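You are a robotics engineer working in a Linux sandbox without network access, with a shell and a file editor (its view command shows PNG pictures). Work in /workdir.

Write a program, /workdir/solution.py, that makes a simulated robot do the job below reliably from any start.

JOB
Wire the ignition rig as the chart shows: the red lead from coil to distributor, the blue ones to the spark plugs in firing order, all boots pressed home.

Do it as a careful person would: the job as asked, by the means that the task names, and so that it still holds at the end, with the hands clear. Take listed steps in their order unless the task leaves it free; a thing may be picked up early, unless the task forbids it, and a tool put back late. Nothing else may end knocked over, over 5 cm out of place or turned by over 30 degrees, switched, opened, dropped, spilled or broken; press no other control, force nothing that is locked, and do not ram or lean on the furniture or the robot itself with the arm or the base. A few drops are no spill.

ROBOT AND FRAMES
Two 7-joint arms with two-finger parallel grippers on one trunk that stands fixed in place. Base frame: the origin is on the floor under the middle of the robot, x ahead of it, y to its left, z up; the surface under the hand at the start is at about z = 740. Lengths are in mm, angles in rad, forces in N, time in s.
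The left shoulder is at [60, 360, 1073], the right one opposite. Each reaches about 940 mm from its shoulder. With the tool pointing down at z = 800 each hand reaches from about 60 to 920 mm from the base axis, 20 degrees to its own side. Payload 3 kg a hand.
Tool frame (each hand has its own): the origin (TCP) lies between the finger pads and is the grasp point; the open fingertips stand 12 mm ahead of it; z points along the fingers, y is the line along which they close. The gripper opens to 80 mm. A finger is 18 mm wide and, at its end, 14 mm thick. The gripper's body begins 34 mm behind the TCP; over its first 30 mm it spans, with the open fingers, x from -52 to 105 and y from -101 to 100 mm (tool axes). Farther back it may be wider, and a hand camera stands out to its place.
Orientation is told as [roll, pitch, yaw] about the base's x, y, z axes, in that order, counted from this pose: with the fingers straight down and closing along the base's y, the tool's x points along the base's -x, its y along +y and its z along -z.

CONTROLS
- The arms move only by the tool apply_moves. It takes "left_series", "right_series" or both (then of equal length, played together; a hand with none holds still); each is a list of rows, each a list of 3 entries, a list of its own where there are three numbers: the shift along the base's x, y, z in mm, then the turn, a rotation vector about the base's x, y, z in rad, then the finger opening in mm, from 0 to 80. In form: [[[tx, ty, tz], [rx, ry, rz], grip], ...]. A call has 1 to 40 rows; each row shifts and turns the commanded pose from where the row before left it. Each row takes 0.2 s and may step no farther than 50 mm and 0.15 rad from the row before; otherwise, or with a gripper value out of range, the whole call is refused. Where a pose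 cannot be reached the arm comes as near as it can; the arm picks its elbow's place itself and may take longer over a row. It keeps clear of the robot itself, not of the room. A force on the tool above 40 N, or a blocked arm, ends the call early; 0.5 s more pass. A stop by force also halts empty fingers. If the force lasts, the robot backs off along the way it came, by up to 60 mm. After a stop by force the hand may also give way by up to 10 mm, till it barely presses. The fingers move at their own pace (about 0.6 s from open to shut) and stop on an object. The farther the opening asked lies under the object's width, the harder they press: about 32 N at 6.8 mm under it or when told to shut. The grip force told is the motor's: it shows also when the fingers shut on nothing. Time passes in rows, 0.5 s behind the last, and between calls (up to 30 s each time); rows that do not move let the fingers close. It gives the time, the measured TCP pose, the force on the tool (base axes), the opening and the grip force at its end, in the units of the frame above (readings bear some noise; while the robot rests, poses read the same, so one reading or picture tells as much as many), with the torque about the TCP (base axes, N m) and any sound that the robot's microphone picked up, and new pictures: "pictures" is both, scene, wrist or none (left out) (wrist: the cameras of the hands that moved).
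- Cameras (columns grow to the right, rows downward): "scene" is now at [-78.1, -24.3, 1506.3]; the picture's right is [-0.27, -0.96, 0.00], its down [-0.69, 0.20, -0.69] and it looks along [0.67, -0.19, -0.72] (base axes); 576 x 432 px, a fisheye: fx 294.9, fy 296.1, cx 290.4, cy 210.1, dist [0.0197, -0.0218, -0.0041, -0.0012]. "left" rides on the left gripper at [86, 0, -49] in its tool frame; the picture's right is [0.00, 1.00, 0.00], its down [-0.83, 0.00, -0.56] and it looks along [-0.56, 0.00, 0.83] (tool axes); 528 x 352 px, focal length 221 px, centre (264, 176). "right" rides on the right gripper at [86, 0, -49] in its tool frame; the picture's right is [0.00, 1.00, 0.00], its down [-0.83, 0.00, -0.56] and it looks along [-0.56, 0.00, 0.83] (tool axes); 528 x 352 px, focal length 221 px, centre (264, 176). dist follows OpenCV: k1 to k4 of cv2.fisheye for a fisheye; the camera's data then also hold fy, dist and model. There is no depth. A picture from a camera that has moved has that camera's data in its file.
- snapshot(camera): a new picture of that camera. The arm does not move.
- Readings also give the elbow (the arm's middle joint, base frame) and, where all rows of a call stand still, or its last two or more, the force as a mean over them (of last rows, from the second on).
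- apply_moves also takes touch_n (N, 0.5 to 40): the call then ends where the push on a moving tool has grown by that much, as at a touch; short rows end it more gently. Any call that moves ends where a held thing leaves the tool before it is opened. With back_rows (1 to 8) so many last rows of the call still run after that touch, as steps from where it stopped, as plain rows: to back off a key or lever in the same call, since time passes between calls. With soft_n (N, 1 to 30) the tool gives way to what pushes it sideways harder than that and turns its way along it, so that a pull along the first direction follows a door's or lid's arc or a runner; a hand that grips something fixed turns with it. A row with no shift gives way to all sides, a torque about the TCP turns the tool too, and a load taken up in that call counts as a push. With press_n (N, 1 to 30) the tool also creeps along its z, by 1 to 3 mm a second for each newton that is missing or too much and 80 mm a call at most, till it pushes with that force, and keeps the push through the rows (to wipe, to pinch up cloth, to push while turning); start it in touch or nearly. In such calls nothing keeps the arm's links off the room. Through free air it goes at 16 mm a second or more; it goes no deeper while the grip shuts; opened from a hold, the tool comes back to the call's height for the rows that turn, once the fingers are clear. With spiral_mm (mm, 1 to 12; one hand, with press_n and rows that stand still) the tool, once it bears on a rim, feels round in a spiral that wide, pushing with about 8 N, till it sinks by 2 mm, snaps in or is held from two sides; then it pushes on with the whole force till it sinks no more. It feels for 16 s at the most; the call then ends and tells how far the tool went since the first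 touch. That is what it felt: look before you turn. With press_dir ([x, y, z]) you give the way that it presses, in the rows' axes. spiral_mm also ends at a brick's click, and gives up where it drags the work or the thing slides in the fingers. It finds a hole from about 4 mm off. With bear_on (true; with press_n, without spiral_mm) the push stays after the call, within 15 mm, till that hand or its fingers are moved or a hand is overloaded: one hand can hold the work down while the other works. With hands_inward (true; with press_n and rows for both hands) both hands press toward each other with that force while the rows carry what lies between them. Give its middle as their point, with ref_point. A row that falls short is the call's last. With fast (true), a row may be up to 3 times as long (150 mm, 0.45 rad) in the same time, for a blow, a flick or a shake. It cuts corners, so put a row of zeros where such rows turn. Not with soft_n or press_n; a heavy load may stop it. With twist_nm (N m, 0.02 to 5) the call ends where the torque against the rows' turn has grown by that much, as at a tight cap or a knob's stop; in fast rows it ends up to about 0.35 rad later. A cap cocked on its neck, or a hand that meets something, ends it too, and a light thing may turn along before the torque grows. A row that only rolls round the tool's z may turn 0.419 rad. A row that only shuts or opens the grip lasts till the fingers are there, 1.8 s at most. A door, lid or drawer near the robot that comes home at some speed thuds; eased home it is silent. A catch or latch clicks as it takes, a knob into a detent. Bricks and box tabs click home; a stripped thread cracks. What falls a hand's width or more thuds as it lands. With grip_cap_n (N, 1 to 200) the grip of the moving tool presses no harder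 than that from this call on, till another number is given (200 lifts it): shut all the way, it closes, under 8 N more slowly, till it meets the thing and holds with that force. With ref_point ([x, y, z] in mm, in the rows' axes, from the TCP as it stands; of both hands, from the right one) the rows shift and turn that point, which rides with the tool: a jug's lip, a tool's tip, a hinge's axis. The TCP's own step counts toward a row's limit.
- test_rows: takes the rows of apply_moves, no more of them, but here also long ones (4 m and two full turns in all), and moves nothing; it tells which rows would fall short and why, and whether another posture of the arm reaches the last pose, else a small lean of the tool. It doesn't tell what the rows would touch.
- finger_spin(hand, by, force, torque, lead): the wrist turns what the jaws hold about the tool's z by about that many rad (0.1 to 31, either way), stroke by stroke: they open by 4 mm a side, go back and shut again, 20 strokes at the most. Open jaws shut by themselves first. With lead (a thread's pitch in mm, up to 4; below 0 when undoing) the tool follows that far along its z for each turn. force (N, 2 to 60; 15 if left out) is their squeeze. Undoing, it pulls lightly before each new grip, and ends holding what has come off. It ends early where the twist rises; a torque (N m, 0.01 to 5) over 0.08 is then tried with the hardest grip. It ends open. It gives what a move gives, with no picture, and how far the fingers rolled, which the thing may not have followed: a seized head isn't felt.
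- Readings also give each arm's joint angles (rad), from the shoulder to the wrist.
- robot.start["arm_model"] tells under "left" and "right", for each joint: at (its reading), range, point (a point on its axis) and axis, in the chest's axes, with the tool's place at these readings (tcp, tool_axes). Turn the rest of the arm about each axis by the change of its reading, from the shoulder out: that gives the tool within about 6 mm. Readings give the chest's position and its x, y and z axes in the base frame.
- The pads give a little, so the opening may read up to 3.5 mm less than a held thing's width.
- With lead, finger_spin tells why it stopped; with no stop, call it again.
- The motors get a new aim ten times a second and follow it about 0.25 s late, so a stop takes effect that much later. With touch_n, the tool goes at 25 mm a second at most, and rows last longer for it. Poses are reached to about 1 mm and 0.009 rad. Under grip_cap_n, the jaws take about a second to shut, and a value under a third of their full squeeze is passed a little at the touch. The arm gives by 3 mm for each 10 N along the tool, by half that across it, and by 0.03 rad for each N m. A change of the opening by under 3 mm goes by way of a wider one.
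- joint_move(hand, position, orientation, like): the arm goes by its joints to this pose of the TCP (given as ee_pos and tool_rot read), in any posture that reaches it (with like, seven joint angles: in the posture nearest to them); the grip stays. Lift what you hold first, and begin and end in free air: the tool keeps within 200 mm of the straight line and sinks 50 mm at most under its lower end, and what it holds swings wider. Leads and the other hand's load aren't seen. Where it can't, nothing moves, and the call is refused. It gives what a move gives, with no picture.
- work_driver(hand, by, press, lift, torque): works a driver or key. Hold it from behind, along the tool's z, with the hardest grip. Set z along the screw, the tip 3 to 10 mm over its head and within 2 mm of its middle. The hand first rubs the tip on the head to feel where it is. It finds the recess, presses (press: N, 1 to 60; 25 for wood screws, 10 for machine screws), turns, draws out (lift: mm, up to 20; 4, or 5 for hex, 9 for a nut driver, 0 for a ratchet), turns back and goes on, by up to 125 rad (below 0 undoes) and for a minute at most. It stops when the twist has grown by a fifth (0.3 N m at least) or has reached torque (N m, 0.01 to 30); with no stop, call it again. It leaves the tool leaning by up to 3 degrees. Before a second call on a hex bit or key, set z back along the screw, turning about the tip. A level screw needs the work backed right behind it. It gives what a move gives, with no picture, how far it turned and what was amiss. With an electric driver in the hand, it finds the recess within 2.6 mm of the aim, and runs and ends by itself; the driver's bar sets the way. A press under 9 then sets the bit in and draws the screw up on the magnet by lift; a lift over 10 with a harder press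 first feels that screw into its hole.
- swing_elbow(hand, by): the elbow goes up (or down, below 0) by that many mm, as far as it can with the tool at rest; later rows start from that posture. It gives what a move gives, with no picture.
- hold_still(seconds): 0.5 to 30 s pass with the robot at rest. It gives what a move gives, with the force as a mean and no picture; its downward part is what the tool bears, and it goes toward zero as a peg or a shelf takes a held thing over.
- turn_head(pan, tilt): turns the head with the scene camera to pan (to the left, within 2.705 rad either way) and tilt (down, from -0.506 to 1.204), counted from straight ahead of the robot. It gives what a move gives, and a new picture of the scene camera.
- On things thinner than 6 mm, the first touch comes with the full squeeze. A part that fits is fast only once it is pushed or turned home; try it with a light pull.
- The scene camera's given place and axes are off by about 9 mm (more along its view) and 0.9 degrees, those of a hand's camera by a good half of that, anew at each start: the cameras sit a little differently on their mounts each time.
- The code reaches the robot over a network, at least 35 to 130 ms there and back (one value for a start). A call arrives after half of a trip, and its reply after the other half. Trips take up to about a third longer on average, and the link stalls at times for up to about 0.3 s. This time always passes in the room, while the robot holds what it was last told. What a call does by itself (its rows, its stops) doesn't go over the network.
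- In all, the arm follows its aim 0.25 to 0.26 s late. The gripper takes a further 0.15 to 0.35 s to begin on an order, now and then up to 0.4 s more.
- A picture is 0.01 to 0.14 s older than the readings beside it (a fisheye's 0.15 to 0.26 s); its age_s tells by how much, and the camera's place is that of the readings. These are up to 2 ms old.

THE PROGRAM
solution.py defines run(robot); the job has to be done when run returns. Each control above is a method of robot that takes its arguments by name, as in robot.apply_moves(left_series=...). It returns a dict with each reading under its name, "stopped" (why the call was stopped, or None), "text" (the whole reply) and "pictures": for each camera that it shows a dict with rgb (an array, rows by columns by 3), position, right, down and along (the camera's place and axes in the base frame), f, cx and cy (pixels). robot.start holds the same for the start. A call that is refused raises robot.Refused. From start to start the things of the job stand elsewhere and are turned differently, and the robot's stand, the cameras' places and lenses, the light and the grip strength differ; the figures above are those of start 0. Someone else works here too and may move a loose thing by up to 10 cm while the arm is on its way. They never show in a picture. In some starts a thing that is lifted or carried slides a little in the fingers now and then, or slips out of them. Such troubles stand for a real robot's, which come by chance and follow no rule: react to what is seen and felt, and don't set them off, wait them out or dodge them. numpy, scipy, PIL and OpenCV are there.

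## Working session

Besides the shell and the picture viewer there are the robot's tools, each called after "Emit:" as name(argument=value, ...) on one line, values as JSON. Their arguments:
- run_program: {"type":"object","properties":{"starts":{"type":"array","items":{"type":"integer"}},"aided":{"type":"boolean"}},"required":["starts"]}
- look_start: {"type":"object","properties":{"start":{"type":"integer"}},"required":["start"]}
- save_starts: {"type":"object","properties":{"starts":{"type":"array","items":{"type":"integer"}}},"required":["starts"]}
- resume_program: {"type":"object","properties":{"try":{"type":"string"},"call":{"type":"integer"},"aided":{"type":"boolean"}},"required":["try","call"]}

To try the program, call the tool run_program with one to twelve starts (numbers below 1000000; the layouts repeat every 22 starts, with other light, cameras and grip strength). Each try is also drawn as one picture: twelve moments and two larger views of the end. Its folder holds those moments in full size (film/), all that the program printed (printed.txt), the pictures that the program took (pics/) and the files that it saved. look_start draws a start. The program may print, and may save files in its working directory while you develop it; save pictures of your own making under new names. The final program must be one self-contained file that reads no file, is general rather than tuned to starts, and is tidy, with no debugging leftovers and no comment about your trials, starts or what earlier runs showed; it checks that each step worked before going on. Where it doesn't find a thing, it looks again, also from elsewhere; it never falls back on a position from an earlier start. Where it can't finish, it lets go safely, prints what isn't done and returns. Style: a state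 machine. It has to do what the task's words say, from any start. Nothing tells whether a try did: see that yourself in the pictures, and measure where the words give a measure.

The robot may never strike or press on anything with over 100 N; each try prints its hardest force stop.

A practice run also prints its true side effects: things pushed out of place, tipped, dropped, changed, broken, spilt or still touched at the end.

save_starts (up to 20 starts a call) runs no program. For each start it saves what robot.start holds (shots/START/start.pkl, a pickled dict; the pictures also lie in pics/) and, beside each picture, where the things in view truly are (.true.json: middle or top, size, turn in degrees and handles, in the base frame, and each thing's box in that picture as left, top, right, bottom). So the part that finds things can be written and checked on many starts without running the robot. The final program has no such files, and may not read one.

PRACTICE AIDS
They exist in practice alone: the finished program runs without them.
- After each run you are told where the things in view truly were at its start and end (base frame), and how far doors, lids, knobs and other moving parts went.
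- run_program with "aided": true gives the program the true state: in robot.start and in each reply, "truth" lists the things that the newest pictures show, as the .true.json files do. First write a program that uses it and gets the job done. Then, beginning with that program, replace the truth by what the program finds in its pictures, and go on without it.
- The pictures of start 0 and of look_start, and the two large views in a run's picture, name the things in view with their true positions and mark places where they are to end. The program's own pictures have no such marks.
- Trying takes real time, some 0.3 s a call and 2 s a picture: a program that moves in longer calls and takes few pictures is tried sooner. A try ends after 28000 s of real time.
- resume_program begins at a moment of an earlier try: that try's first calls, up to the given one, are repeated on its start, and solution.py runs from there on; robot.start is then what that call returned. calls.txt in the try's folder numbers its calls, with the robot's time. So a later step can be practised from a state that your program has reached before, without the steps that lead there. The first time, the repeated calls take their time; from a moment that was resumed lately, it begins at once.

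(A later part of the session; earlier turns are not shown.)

Emit:
run_program(starts=[0,1,2,5,7,9,10,12,14,16,17,18], aided=true)

```text
start 0: the program ran to its end; ended at 2198 s after 1507 calls; force stops 0; side effects: none; picture: runs/021_start0/film.png
truly, at the start (base frame, mm): blue ignition lead middle [499.0, 115.0, 744.0]; black tower boot middle [635.0, 128.0, 749.0], turned -71.0 degrees; orange plug boot middle [608.0, 188.0, 748.0], turned -71.0 degrees; blue ignition lead middle [431.0, 33.0, 747.0]; black tower boot middle [559.0, 16.0, 755.0], turned 72.0 degrees; orange plug boot middle [554.0, 37.0, 750.0], turned 103.0 degrees; blue ignition lead middle [429.0, -164.0, 746.0]; black tower boot middle [564.0, -164.0, 749.0], turned -77.0 degrees; orange plug boot middle [547.0, -114.0, 748.0], turned -81.0 degrees; blue ignition lead middle [424.0, -233.0, 746.0]; black tower boot middle [543.0, -297.0, 749.0], turned -106.0 degrees; orange plug boot middle [546.0, -263.0, 749.0], turned -118.0 degrees; red ignition lead middle [544.0, -403.0, 744.0]; black tower boot middle [649.0, -486.0, 749.0], turned -114.0 degrees; black tower boot middle [676.0, -426.0, 749.0], turned -114.0 degrees; wiring chart middle [853.0, -12.0, 873.0], turned -88.0 degrees
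truly, at the end (base frame, mm): blue ignition lead middle [546.0, -108.0, 870.0]; black tower boot middle [635.0, -232.0, 860.0], turned 166.0 degrees; orange plug boot middle [610.0, 19.0, 785.0], turned -89.0 degrees; blue ignition lead middle [632.0, -91.0, 837.0]; black tower boot middle [635.0, -188.0, 860.0], turned -164.0 degrees; orange plug boot middle [610.0, 64.0, 785.0], turned 92.0 degrees; blue ignition lead middle [557.0, -163.0, 863.0]; black tower boot middle [680.0, -232.0, 860.0], turned 162.0 degrees; orange plug boot middle [610.0, -73.0, 785.0], turned -90.0 degrees; blue ignition lead middle [552.0, -123.0, 869.0]; black tower boot middle [679.0, -187.0, 860.0], turned -7.0 degrees; orange plug boot middle [610.0, -27.0, 785.0], turned -89.0 degrees; red ignition lead middle [555.0, -251.0, 865.0]; black tower boot middle [657.0, -210.0, 860.0], turned 74.0 degrees; black tower boot middle [617.0, -330.0, 785.0], turned -92.0 degrees
All five leads are wired and pressed home.
sim 2198 real 2302 cpu 192 setbacks 7 errands 21

start 1: the program ran to its end; ended at 1996 s after 1336 calls; force stops 0; side effects: none; picture: runs/021_start1/film.png
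truly, at the start (base frame, mm): blue ignition lead middle [289.0, 136.0, 744.0]; black tower boot middle [424.0, 158.0, 749.0], turned -67.0 degrees; orange plug boot middle [392.0, 216.0, 748.0], turned -67.0 degrees; blue ignition lead middle [308.0, -26.0, 746.0]; black tower boot middle [447.0, -34.0, 749.0], turned -78.0 degrees; orange plug boot middle [418.0, 50.0, 750.0], turned -71.0 degrees; blue ignition lead middle [423.0, 37.0, 744.0]; black tower boot middle [540.0, -34.0, 749.0], turned -108.0 degrees; orange plug boot middle [553.0, 31.0, 748.0], turned -108.0 degrees; blue ignition lead middle [398.0, -218.0, 746.0]; black tower boot middle [530.0, -187.0, 749.0], turned -64.0 degrees; orange plug boot middle [499.0, -136.0, 748.0], turned -65.0 degrees; red ignition lead middle [436.0, -283.0, 747.0]; black tower boot middle [533.0, -376.0, 749.0], turned -122.0 degrees; black tower boot middle [557.0, -329.0, 750.0], turned -124.0 degrees; wiring chart middle [794.0, 55.0, 873.0], turned -97.0 degrees
truly, at the end (base frame, mm): blue ignition lead middle [384.0, 104.0, 754.0]; black tower boot middle [349.0, -65.0, 749.0], turned -176.0 degrees; orange plug boot middle [560.0, 119.0, 785.0], turned -90.0 degrees; blue ignition lead middle [405.0, 96.0, 763.0]; black tower boot middle [447.0, -75.0, 751.0], turned -154.0 degrees; orange plug boot middle [560.0, 165.0, 785.0], turned -90.0 degrees; blue ignition lead middle [380.0, 59.0, 759.0]; black tower boot middle [342.0, -109.0, 757.0], turned -173.0 degrees; orange plug boot middle [560.0, 73.0, 785.0], turned -90.0 degrees; blue ignition lead middle [380.0, 9.0, 757.0]; black tower boot middle [337.0, -162.0, 749.0], turned -179.0 degrees; orange plug boot middle [560.0, 27.0, 785.0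], turned -90.0 degrees; red ignition lead middle [500.0, -141.0, 863.0]; black tower boot middle [607.0, -110.0, 860.0], turned 176.0 degrees; black tower boot middle [567.0, -230.0, 785.0], turned -91.0 degrees
Not done: plug 1 to the near left tower; plug 3 to the far left tower; plug 4 to the far right tower
sim 1996 real 1869 cpu 180 setbacks 1 errands 23

start 2: the program ran to its end; ended at 909 s after 521 calls; force stops 0; side effects: none; picture: runs/021_start2/film.png
truly, at the start (base frame, mm): blue ignition lead middle [332.0, 336.0, 744.0]; black tower boot middle [419.0, 231.0, 749.0], turned -127.0 degrees; orange plug boot middle [453.0, 288.0, 748.0], turned -127.0 degrees; blue ignition lead middle [391.0, 133.0, 744.0]; black tower boot middle [524.0, 101.0, 749.0], turned -90.0 degrees; orange plug boot middle [517.0, 167.0, 748.0], turned -90.0 degrees; blue ignition lead middle [327.0, 11.0, 744.0]; black tower boot middle [459.0, -22.0, 749.0], turned -90.0 degrees; orange plug boot middle [453.0, 44.0, 748.0], turned -90.0 degrees; blue ignition lead middle [386.0, -114.0, 744.0]; black tower boot middle [518.0, -149.0, 749.0], turned -91.0 degrees; orange plug boot middle [513.0, -83.0, 748.0], turned -91.0 degrees; red ignition lead middle [446.0, -316.0, 744.0]; black tower boot middle [580.0, -308.0, 749.0], turned -72.0 degrees; black tower boot middle [560.0, -245.0, 749.0], turned -72.0 degrees; wiring chart middle [800.0, 78.0, 873.0], turned -87.0 degrees
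truly, at the end (base frame, mm): blue ignition lead middle [332.0, 336.0, 744.0]; black tower boot middle [419.0, 231.0, 749.0], turned -127.0 degrees; orange plug boot middle [453.0, 288.0, 748.0], turned -127.0 degrees; blue ignition lead middle [564.0, 425.0, 744.0]; black tower boot middle [436.0, 486.0, 749.0], turned 77.0 degrees; orange plug boot middle [436.0, 392.0, 748.0], turned 88.0 degrees; blue ignition lead middle [562.0, 559.0, 744.0]; black tower boot middle [430.0, 610.0, 749.0], turned 80.0 degrees; orange plug boot middle [437.0, 527.0, 748.0], turned 87.0 degrees; blue ignition lead middle [439.0, 557.0, 746.0]; black tower boot middle [305.0, 616.0, 749.0], turned 78.0 degrees; orange plug boot middle [316.0, 511.0, 748.0], turned 91.0 degrees; red ignition lead middle [499.0, -93.0, 864.0]; black tower boot middle [607.0, -60.0, 860.0], turned 177.0 degrees; black tower boot middle [567.0, -180.0, 785.0], turned -91.0 degrees
Not done: plug 1 to the near left tower; plug 3 to the far left tower; plug 4 to the far right tower
sim 908 real 1110 cpu 213 setbacks 8 errands 6

start 5: the program ran to its end; ended at 968 s after 615 calls; force stops 0; side effects: ig lead1 a on the floor; ig lead1 b on the floor; picture: runs/021_start5/film.png
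truly, at the start (base frame, mm): blue ignition lead middle [504.0, 182.0, 746.0]; black tower boot middle [636.0, 169.0, 749.0], turned -83.0 degrees; orange plug boot middle [630.0, 204.0, 748.0], turned -93.0 degrees; blue ignition lead middle [531.0, 120.0, 747.0]; black tower boot middle [607.0, 8.0, 749.0], turned -134.0 degrees; orange plug boot middle [629.0, 40.0, 749.0], turned -142.0 degrees; blue ignition lead middle [438.0, -88.0, 744.0]; black tower boot middle [571.0, -122.0, 749.0], turned -91.0 degrees; orange plug boot middle [565.0, -56.0, 748.0], turned -91.0 degrees; blue ignition lead middle [451.0, -245.0, 744.0]; black tower boot middle [588.0, -251.0, 749.0], turned -79.0 degrees; orange plug boot middle [568.0, -188.0, 748.0], turned -79.0 degrees; red ignition lead middle [501.0, -395.0, 744.0]; black tower boot middle [631.0, -362.0, 749.0], turned -62.0 degrees; black tower boot middle [600.0, -304.0, 749.0], turned -62.0 degrees; car battery middle [910.0, -550.0, 835.0], turned -96.0 degrees
truly, at the end (base frame, mm): blue ignition lead middle [476.0, 177.0, 745.0]; black tower boot middle [570.0, 279.0, 750.0], turned 126.0 degrees; orange plug boot middle [593.0, 225.0, 749.0], turned 129.0 degrees; blue ignition lead middle [60.0, 407.0, 10.0]; orange plug boot middle [88.0, 324.0, 10.0], turned -171.0 degrees; blue ignition lead middle [438.0, -88.0, 744.0]; black tower boot middle [571.0, -122.0, 749.0], turned -91.0 degrees; orange plug boot middle [565.0, -56.0, 748.0], turned -91.0 degrees; blue ignition lead middle [565.0, 513.0, 744.0]; black tower boot middle [664.0, 410.0, 749.0], turned -123.0 degrees; orange plug boot middle [697.0, 501.0, 748.0], turned -113.0 degrees; red ignition lead middle [501.0, -395.0, 744.0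]; black tower boot middle [631.0, -362.0, 749.0], turned -62.0 degrees; black tower boot middle [600.0, -304.0, 749.0], turned -62.0 degrees
Not done: coil to the centre tower; plug 1 to the near left tower; plug 3 to the far left tower; plu
sim 968 real 974 cpu 121 setbacks 8 errands 2

start 7: the program ran to its end; ended at 1285 s after 832 calls; force stops 0; side effects: ig lead4 a on the floor; ig lead4 b on the floor; picture: runs/021_start7/film.png
truly, at the start (base frame, mm): blue ignition lead middle [450.0, 146.0, 744.0]; black tower boot middle [584.0, 120.0, 749.0], turned -87.0 degrees; orange plug boot middle [574.0, 186.0, 748.0], turned -87.0 degrees; blue ignition lead middle [382.0, -37.0, 745.0]; black tower boot middle [490.0, -133.0, 756.0], turned -117.0 degrees; orange plug boot middle [520.0, -14.0, 748.0], turned -97.0 degrees; blue ignition lead middle [533.0, -83.0, 744.0]; black tower boot middle [668.0, -67.0, 749.0], turned -71.0 degrees; orange plug boot middle [644.0, -17.0, 748.0], turned -73.0 degrees; blue ignition lead middle [481.0, -247.0, 744.0]; black tower boot middle [615.0, -220.0, 749.0], turned -67.0 degrees; orange plug boot middle [583.0, -168.0, 748.0], turned -67.0 degrees; red ignition lead middle [477.0, -375.0, 746.0]; black tower boot middle [595.0, -415.0, 750.0], turned 64.0 degrees; black tower boot middle [605.0, -380.0, 749.0], turned 95.0 degrees
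truly, at the end (base frame, mm): blue ignition lead middle [829.0, 323.0, 775.0]; black tower boot middle [691.0, 334.0, 752.0], turned 98.0 degrees; orange plug boot middle [718.0, 269.0, 750.0], turned 99.0 degrees; blue ignition lead middle [543.0, 368.0, 744.0]; black tower boot middle [413.0, 425.0, 749.0], turned 78.0 degrees; orange plug boot middle [415.0, 337.0, 748.0], turned 87.0 degrees; blue ignition lead middle [542.0, 259.0, 747.0]; black tower boot middle [412.0, 205.0, 749.0], turned -81.0 degrees; orange plug boot middle [416.0, 292.0, 749.0], turned -86.0 degrees; blue ignition lead middle [573.0, 473.0, 744.0]; black tower boot middle [709.0, 443.0, 749.0], turned -91.0 degrees; orange plug boot middle [696.0, 503.0, 748.0], turned -92.0 degrees; red ignition lead middle [176.0, -458.0, 24.0]; black tower boot middle [57.0, -533.0, 12.0], turned 148.0 degrees; black tower boot middle [233.0, -574.0, 10.0], turned -147.0 degrees
Not done: coil to the centre tower; plug 1 to the near left tower; plug 3 to the far left tower; plu
sim 1285 real 1309 cpu 142 setbacks 8 errands 6

start 9: the program ran to its end; ended at 1398 s after 953 calls; force stops 0; side effects: none; picture: runs/021_start9/film.png
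truly, at the start (base frame, mm): blue ignition lead middle [453.0, 279.0, 744.0]; black tower boot middle [573.0, 214.0, 749.0], turned -105.0 degrees; orange plug boot middle [583.0, 279.0, 748.0], turned -105.0 degrees; blue ignition lead middle [417.0, 107.0, 746.0]; black tower boot middle [553.0, 103.0, 749.0], turned -80.0 degrees; orange plug boot middle [534.0, 162.0, 748.0], turned -78.0 degrees; blue ignition lead middle [400.0, 65.0, 751.0]; black tower boot middle [445.0, -54.0, 750.0], turned 12.0 degrees; orange plug boot middle [476.0, -33.0, 749.0], turned 45.0 degrees; blue ignition lead middle [427.0, -123.0, 744.0]; black tower boot middle [559.0, -158.0, 749.0], turned -91.0 degrees; orange plug boot middle [553.0, -92.0, 748.0], turned -91.0 degrees; red ignition lead middle [481.0, -284.0, 744.0]; black tower boot middle [614.0, -284.0, 749.0], turned -76.0 degrees; black tower boot middle [598.0, -220.0, 749.0], turned -76.0 degrees; wiring chart middle [862.0, 128.0, 873.0], turned -88.0 degrees
truly, at the end (base frame, mm): blue ignition lead middle [544.0, 45.0, 863.0]; black tower boot middle [634.0, -81.0, 861.0], turned 175.0 degrees; orange plug boot middle [610.0, 169.0, 785.0], turned -89.0 degrees; blue ignition lead middle [557.0, -15.0, 862.0]; black tower boot middle [679.0, -82.0, 860.0], turned 162.0 degrees; orange plug boot middle [610.0, 77.0, 785.0], turned -90.0 degrees; blue ignition lead middle [583.0, 38.0, 853.0]; black tower boot middle [679.0, -36.0, 861.0], turned 2.0 degrees; orange plug boot middle [610.0, 123.0, 785.0], turned -90.0 degrees; blue ignition lead middle [544.0, 61.0, 850.0]; black tower boot middle [634.0, -37.0, 860.0], turned -1.0 degrees; orange plug boot middle [610.0, 214.0, 785.0], turned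 -87.0 degrees; red ignition lead middle [554.0, -100.0, 858.0]; black tower boot middle [657.0, -60.0, 860.0], turned 177.0 degrees; black tower boot middle [617.0, -180.0, 785.0], turned -91.0 degrees
All five leads are wired and pressed home.
sim 1398 real 1530 cpu 92 setbacks 1 errands 17

start 10: the program ran to its end; ended at 904 s after 592 calls; force stops 1, the hardest at 40 N; side effects: none; picture: runs/021_start10/film.png
truly, at the start (base frame, mm): blue ignition lead middle [396.0, 222.0, 744.0]; black tower boot middle [528.0, 184.0, 749.0], turned -92.0 degrees; orange plug boot middle [523.0, 251.0, 748.0], turned -92.0 degrees; blue ignition lead middle [335.0, 59.0, 744.0]; black tower boot middle [471.0, 70.0, 749.0], turned -72.0 degrees; orange plug boot middle [444.0, 130.0, 748.0], turned -72.0 degrees; blue ignition lead middle [342.0, -40.0, 744.0]; black tower boot middle [474.0, -75.0, 749.0], turned -92.0 degrees; orange plug boot middle [469.0, -9.0, 748.0], turned -92.0 degrees; blue ignition lead middle [394.0, -139.0, 744.0]; black tower boot middle [517.0, -185.0, 749.0], turned -96.0 degrees; orange plug boot middle [525.0, -138.0, 748.0], turned -101.0 degrees; red ignition lead middle [382.0, -306.0, 746.0]; black tower boot middle [501.0, -333.0, 750.0], turned 67.0 degrees; black tower boot middle [511.0, -306.0, 749.0], turned 98.0 degrees; wiring chart middle [782.0, 8.0, 873.0], turned -88.0 degrees
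truly, at the end (base frame, mm): blue ignition lead middle [396.0, 222.0, 744.0]; black tower boot middle [528.0, 184.0, 749.0], turned -92.0 degrees; orange plug boot middle [523.0, 251.0, 748.0], turned -92.0 degrees; blue ignition lead middle [475.0, 389.0, 744.0]; black tower boot middle [337.0, 402.0, 749.0], turned 95.0 degrees; orange plug boot middle [356.0, 357.0, 748.0], turned 89.0 degrees; blue ignition lead middle [474.0, 514.0, 744.0]; black tower boot middle [608.0, 462.0, 749.0], turned -100.0 degrees; orange plug boot middle [598.0, 554.0, 748.0], turned -90.0 degrees; blue ignition lead middle [425.0, 499.0, 749.0]; black tower boot middle [286.0, 488.0, 750.0], turned 105.0 degrees; orange plug boot middle [313.0, 458.0, 748.0], turned 93.0 degrees; red ignition lead middle [250.0, -255.0, 718.0]; black tower boot middle [222.0, -215.0, 617.0], turned 80.0 degrees; black tower boot middle [219.0, -268.0, 604.0], turned 64.0 degrees
Not done: coil to the centre tower; plug 1 to the near left tower; plug 3 to the far left tower; plu
sim 904 real 967 cpu 109 setbacks 8 errands 9

start 12: the program ran to its end; ended at 2010 s after 1323 calls; force stops 8, the hardest at 53 N; side effects: none; picture: runs/021_start12/film.png
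truly, at the start (base frame, mm): blue ignition lead middle [559.0, 184.0, 744.0]; black tower boot middle [691.0, 223.0, 749.0], turned -61.0 degrees; orange plug boot middle [650.0, 276.0, 748.0], turned -60.0 degrees; blue ignition lead middle [466.0, 135.0, 747.0]; black tower boot middle [563.0, 35.0, 749.0], turned -123.0 degrees; orange plug boot middle [589.0, 100.0, 750.0], turned -121.0 degrees; blue ignition lead middle [523.0, 30.0, 746.0]; black tower boot middle [654.0, -16.0, 749.0], turned -91.0 degrees; orange plug boot middle [648.0, 50.0, 748.0], turned -93.0 degrees; blue ignition lead middle [489.0, -130.0, 744.0]; black tower boot middle [624.0, -156.0, 749.0], turned -87.0 degrees; orange plug boot middle [613.0, -90.0, 748.0], turned -87.0 degrees; red ignition lead middle [521.0, -317.0, 744.0]; black tower boot middle [655.0, -315.0, 749.0], turned -75.0 degrees; black tower boot middle [638.0, -251.0, 749.0], turned -75.0 degrees; wiring chart middle [910.0, 19.0, 873.0], turned -88.0 degrees
truly, at the end (base frame, mm): blue ignition lead middle [538.0, 31.0, 773.0]; black tower boot middle [649.0, 106.0, 749.0], turned -68.0 degrees; orange plug boot middle [660.0, 27.0, 785.0], turned -91.0 degrees; blue ignition lead middle [482.0, 101.0, 756.0]; black tower boot middle [447.0, -70.0, 749.0], turned -176.0 degrees; orange plug boot middle [660.0, 119.0, 785.0], turned -90.0 degrees; blue ignition lead middle [584.0, 32.0, 859.0]; black tower boot middle [684.0, -87.0, 860.0], turned 0.0 degrees; orange plug boot middle [660.0, 165.0, 785.0], turned -88.0 degrees; blue ignition lead middle [593.0, 6.0, 853.0]; black tower boot middle [728.0, -79.0, 851.0], turned 11.0 degrees; orange plug boot middle [660.0, 73.0, 785.0], turned -90.0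 degrees; red ignition lead middle [600.0, -143.0, 862.0]; black tower boot middle [707.0, -110.0, 860.0], turned 175.0 degrees; black tower boot middle [667.0, -230.0, 785.0], turned -90.0 degrees
Not done: plug 4 to the far right tower; plug 2 to the near right tower
sim 2010 real 1859 cpu 189 setbacks 9 errands 20

start 14: the program ran to its end; ended at 2583 s after 1610 calls; force stops 0; side effects: none; picture: runs/021_start14/film.png
truly, at the start (base frame, mm): blue ignition lead middle [455.0, 144.0, 748.0]; black tower boot middle [555.0, 229.0, 764.0], turned 120.0 degrees; orange plug boot middle [540.0, 230.0, 749.0], turned 149.0 degrees; blue ignition lead middle [576.0, 50.0, 746.0]; black tower boot middle [701.0, 100.0, 749.0], turned -57.0 degrees; orange plug boot middle [663.0, 148.0, 748.0], turned -54.0 degrees; blue ignition lead middle [529.0, 57.0, 750.0]; black tower boot middle [627.0, -42.0, 749.0], turned -119.0 degrees; orange plug boot middle [666.0, 47.0, 750.0], turned -111.0 degrees; blue ignition lead middle [509.0, -156.0, 744.0]; black tower boot middle [642.0, -187.0, 749.0], turned -90.0 degrees; orange plug boot middle [634.0, -121.0, 748.0], turned -90.0 degrees; red ignition lead middle [580.0, -170.0, 750.0]; black tower boot middle [673.0, -263.0, 749.0], turned -120.0 degrees; black tower boot middle [706.0, -207.0, 749.0], turned -121.0 degrees
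truly, at the end (base frame, mm): blue ignition lead middle [650.0, -13.0, 874.0]; black tower boot middle [734.0, -132.0, 860.0], turned 33.0 degrees; orange plug boot middle [710.0, 119.0, 785.0], turned 92.0 degrees; blue ignition lead middle [703.0, -29.0, 834.0]; black tower boot middle [780.0, -87.0, 860.0], turned 10.0 degrees; orange plug boot middle [710.0, 73.0, 785.0], turned -90.0 degrees; blue ignition lead middle [658.0, -62.0, 864.0]; black tower boot middle [779.0, -132.0, 860.0], turned 161.0 degrees; orange plug boot middle [710.0, 27.0, 785.0], turned -90.0 degrees; blue ignition lead middle [669.0, -2.0, 832.0]; black tower boot middle [735.0, -87.0, 860.0], turned -163.0 degrees; orange plug boot middle [710.0, 164.0, 785.0], turned 93.0 degrees; red ignition lead middle [649.0, -149.0, 867.0]; black tower boot middle [757.0, -110.0, 860.0], turned 174.0 degrees; black tower boot middle [717.0, -230.0, 785.0], turned -90.0 degrees
All five leads are wired and pressed home.
sim 2583 real 2227 cpu 218 setbacks 5 errands 22

start 16: the program ran to its end; ended at 1813 s after 1245 calls; force stops 5, the hardest at 65 N; side effects: none; picture: runs/021_start16/film.png
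truly, at the start (base frame, mm): blue ignition lead middle [434.0, 208.0, 744.0]; black tower boot middle [567.0, 242.0, 749.0], turned -62.0 degrees; orange plug boot middle [530.0, 297.0, 748.0], turned -62.0 degrees; blue ignition lead middle [280.0, -43.0, 744.0]; black tower boot middle [417.0, -41.0, 749.0], turned -76.0 degrees; orange plug boot middle [394.0, 21.0, 748.0], turned -76.0 degrees; blue ignition lead middle [396.0, -35.0, 746.0]; black tower boot middle [527.0, -63.0, 749.0], turned -92.0 degrees; orange plug boot middle [523.0, 3.0, 748.0], turned -92.0 degrees; blue ignition lead middle [279.0, -174.0, 746.0]; black tower boot middle [407.0, -166.0, 757.0], turned 83.0 degrees; orange plug boot middle [399.0, -147.0, 749.0], turned 113.0 degrees; red ignition lead middle [316.0, -281.0, 744.0]; black tower boot middle [450.0, -305.0, 749.0], turned -89.0 degrees; black tower boot middle [440.0, -260.0, 749.0], turned -97.0 degrees; wiring chart middle [815.0, 6.0, 873.0], turned -88.0 degrees
truly, at the end (base frame, mm): blue ignition lead middle [382.0, 104.0, 755.0]; black tower boot middle [341.0, -66.0, 749.0], turned -178.0 degrees; orange plug boot middle [560.0, 119.0, 785.0], turned -90.0 degrees; blue ignition lead middle [538.0, -11.0, 853.0]; black tower boot middle [629.0, -86.0, 861.0], turned 4.0 degrees; orange plug boot middle [560.0, 73.0, 785.0], turned -91.0 degrees; blue ignition lead middle [497.0, 20.0, 852.0]; black tower boot middle [584.0, -87.0, 860.0], turned -9.0 degrees; orange plug boot middle [560.0, 164.0, 785.0], turned -87.0 degrees; blue ignition lead middle [538.0, -71.0, 865.0]; black tower boot middle [629.0, -133.0, 860.0], turned 11.0 degrees; orange plug boot middle [560.0, 27.0, 785.0], turned 90.0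 degrees; red ignition lead middle [514.0, -117.0, 851.0]; black tower boot middle [607.0, -110.0, 861.0], turned 129.0 degrees; black tower boot middle [567.0, -229.0, 785.0], turned -92.0 degrees
Not done: plug 2 to the near right tower
sim 1813 real 1927 cpu 160 setbacks 5 errands 23

start 17: the program ran to its end; ended at 1481 s after 968 calls; force stops 0; side effects: none; picture: runs/021_start17/film.png
truly, at the start (base frame, mm): blue ignition lead middle [425.0, 229.0, 744.0]; black tower boot middle [551.0, 177.0, 749.0], turned -98.0 degrees; orange plug boot middle [554.0, 244.0, 748.0], turned -99.0 degrees; blue ignition lead middle [464.0, 58.0, 744.0]; black tower boot middle [599.0, 42.0, 749.0], turned -83.0 degrees; orange plug boot middle [585.0, 106.0, 748.0], turned -83.0 degrees; blue ignition lead middle [431.0, -44.0, 744.0]; black tower boot middle [562.0, -83.0, 749.0], turned -93.0 degrees; orange plug boot middle [559.0, -16.0, 748.0], turned -93.0 degrees; blue ignition lead middle [581.0, -211.0, 745.0]; black tower boot middle [595.0, -77.0, 750.0], turned 161.0 degrees; orange plug boot middle [637.0, -96.0, 749.0], turned 169.0 degrees; red ignition lead middle [635.0, -391.0, 744.0]; black tower boot middle [693.0, -277.0, 749.0], turned -13.0 degrees; black tower boot middle [660.0, -261.0, 749.0], turned -24.0 degrees
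truly, at the end (base frame, mm): blue ignition lead middle [481.0, 103.0, 756.0]; black tower boot middle [440.0, -67.0, 749.0], turned -178.0 degrees; orange plug boot middle [660.0, 119.0, 785.0], turned -90.0 degrees; blue ignition lead middle [581.0, 373.0, 744.0]; black tower boot middle [487.0, 488.0, 749.0], turned 58.0 degrees; orange plug boot middle [436.0, 336.0, 748.0], turned 88.0 degrees; blue ignition lead middle [573.0, 574.0, 682.0]; black tower boot middle [700.0, 470.0, 750.0], turned 122.0 degrees; blue ignition lead middle [574.0, 425.0, 761.0]; black tower boot middle [427.0, 315.0, 756.0], turned -68.0 degrees; red ignition lead middle [600.0, -142.0, 863.0]; black tower boot middle [707.0, -110.0, 860.0], turned 175.0 degrees; black tower boot middle [667.0, -230.0, 785.0], turned -90.0 degrees
Not done: plug 1 to the near left tower; plug 3 to the far left tower; plug 4 to the far right tower
sim 1481 real 1450 cpu 159 setbacks 8 errands 9

start 18: the program ran to its end; ended at 1885 s after 1283 calls; force stops 0; side effects: none; picture: runs/021_start18/film.png
truly, at the start (base frame, mm): blue ignition lead middle [545.0, 255.0, 744.0]; black tower boot middle [648.0, 165.0, 749.0], turned -117.0 degrees; orange plug boot middle [673.0, 227.0, 748.0], turned -117.0 degrees; blue ignition lead middle [440.0, 107.0, 746.0]; black tower boot middle [565.0, 75.0, 749.0], turned 68.0 degrees; orange plug boot middle [562.0, 125.0, 750.0], turned 105.0 degrees; blue ignition lead middle [520.0, 14.0, 744.0]; black tower boot middle [632.0, -65.0, 749.0], turned -113.0 degrees; orange plug boot middle [648.0, -1.0, 748.0], turned -112.0 degrees; blue ignition lead middle [472.0, -184.0, 744.0]; black tower boot middle [611.0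, -196.0, 749.0], turned -83.0 degrees; orange plug boot middle [589.0, -133.0, 748.0], turned -83.0 degrees; red ignition lead middle [413.0, -292.0, 744.0]; black tower boot middle [544.0, -312.0, 749.0], turned -85.0 degrees; black tower boot middle [540.0, -250.0, 749.0], turned -85.0 degrees; wiring chart middle [896.0, 104.0, 873.0], turned -89.0 degrees
truly, at the end (base frame, mm): blue ignition lead middle [483.0, 13.0, 756.0]; black tower boot middle [439.0, -156.0, 749.0], turned 177.0 degrees; orange plug boot middle [658.0, 27.0, 785.0], turned -90.0 degrees; blue ignition lead middle [673.0, 8.0, 828.0]; black tower boot middle [685.0, -88.0, 861.0], turned -164.0 degrees; orange plug boot middle [660.0, 165.0, 785.0], turned 91.0 degrees; blue ignition lead middle [492.0, 98.0, 779.0]; black tower boot middle [487.0, 223.0, 760.0], turned -168.0 degrees; orange plug boot middle [660.0, 73.0, 785.0], turned 90.0 degrees; blue ignition lead middle [484.0, 103.0, 757.0]; black tower boot middle [454.0, -67.0, 749.0], turned -175.0 degrees; orange plug boot middle [660.0, 119.0, 785.0], turned -90.0 degrees; red ignition lead middle [598.0, -145.0, 863.0]; black tower boot middle [667.0, -230.0, 785.0], turned -91.0 degrees
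Not done: plug 3 to the far left tower; plug 4 to the far right tower; plug 2 to the near right towe
sim 1885 real 1930 cpu 140 setbacks 8 errands 21
```

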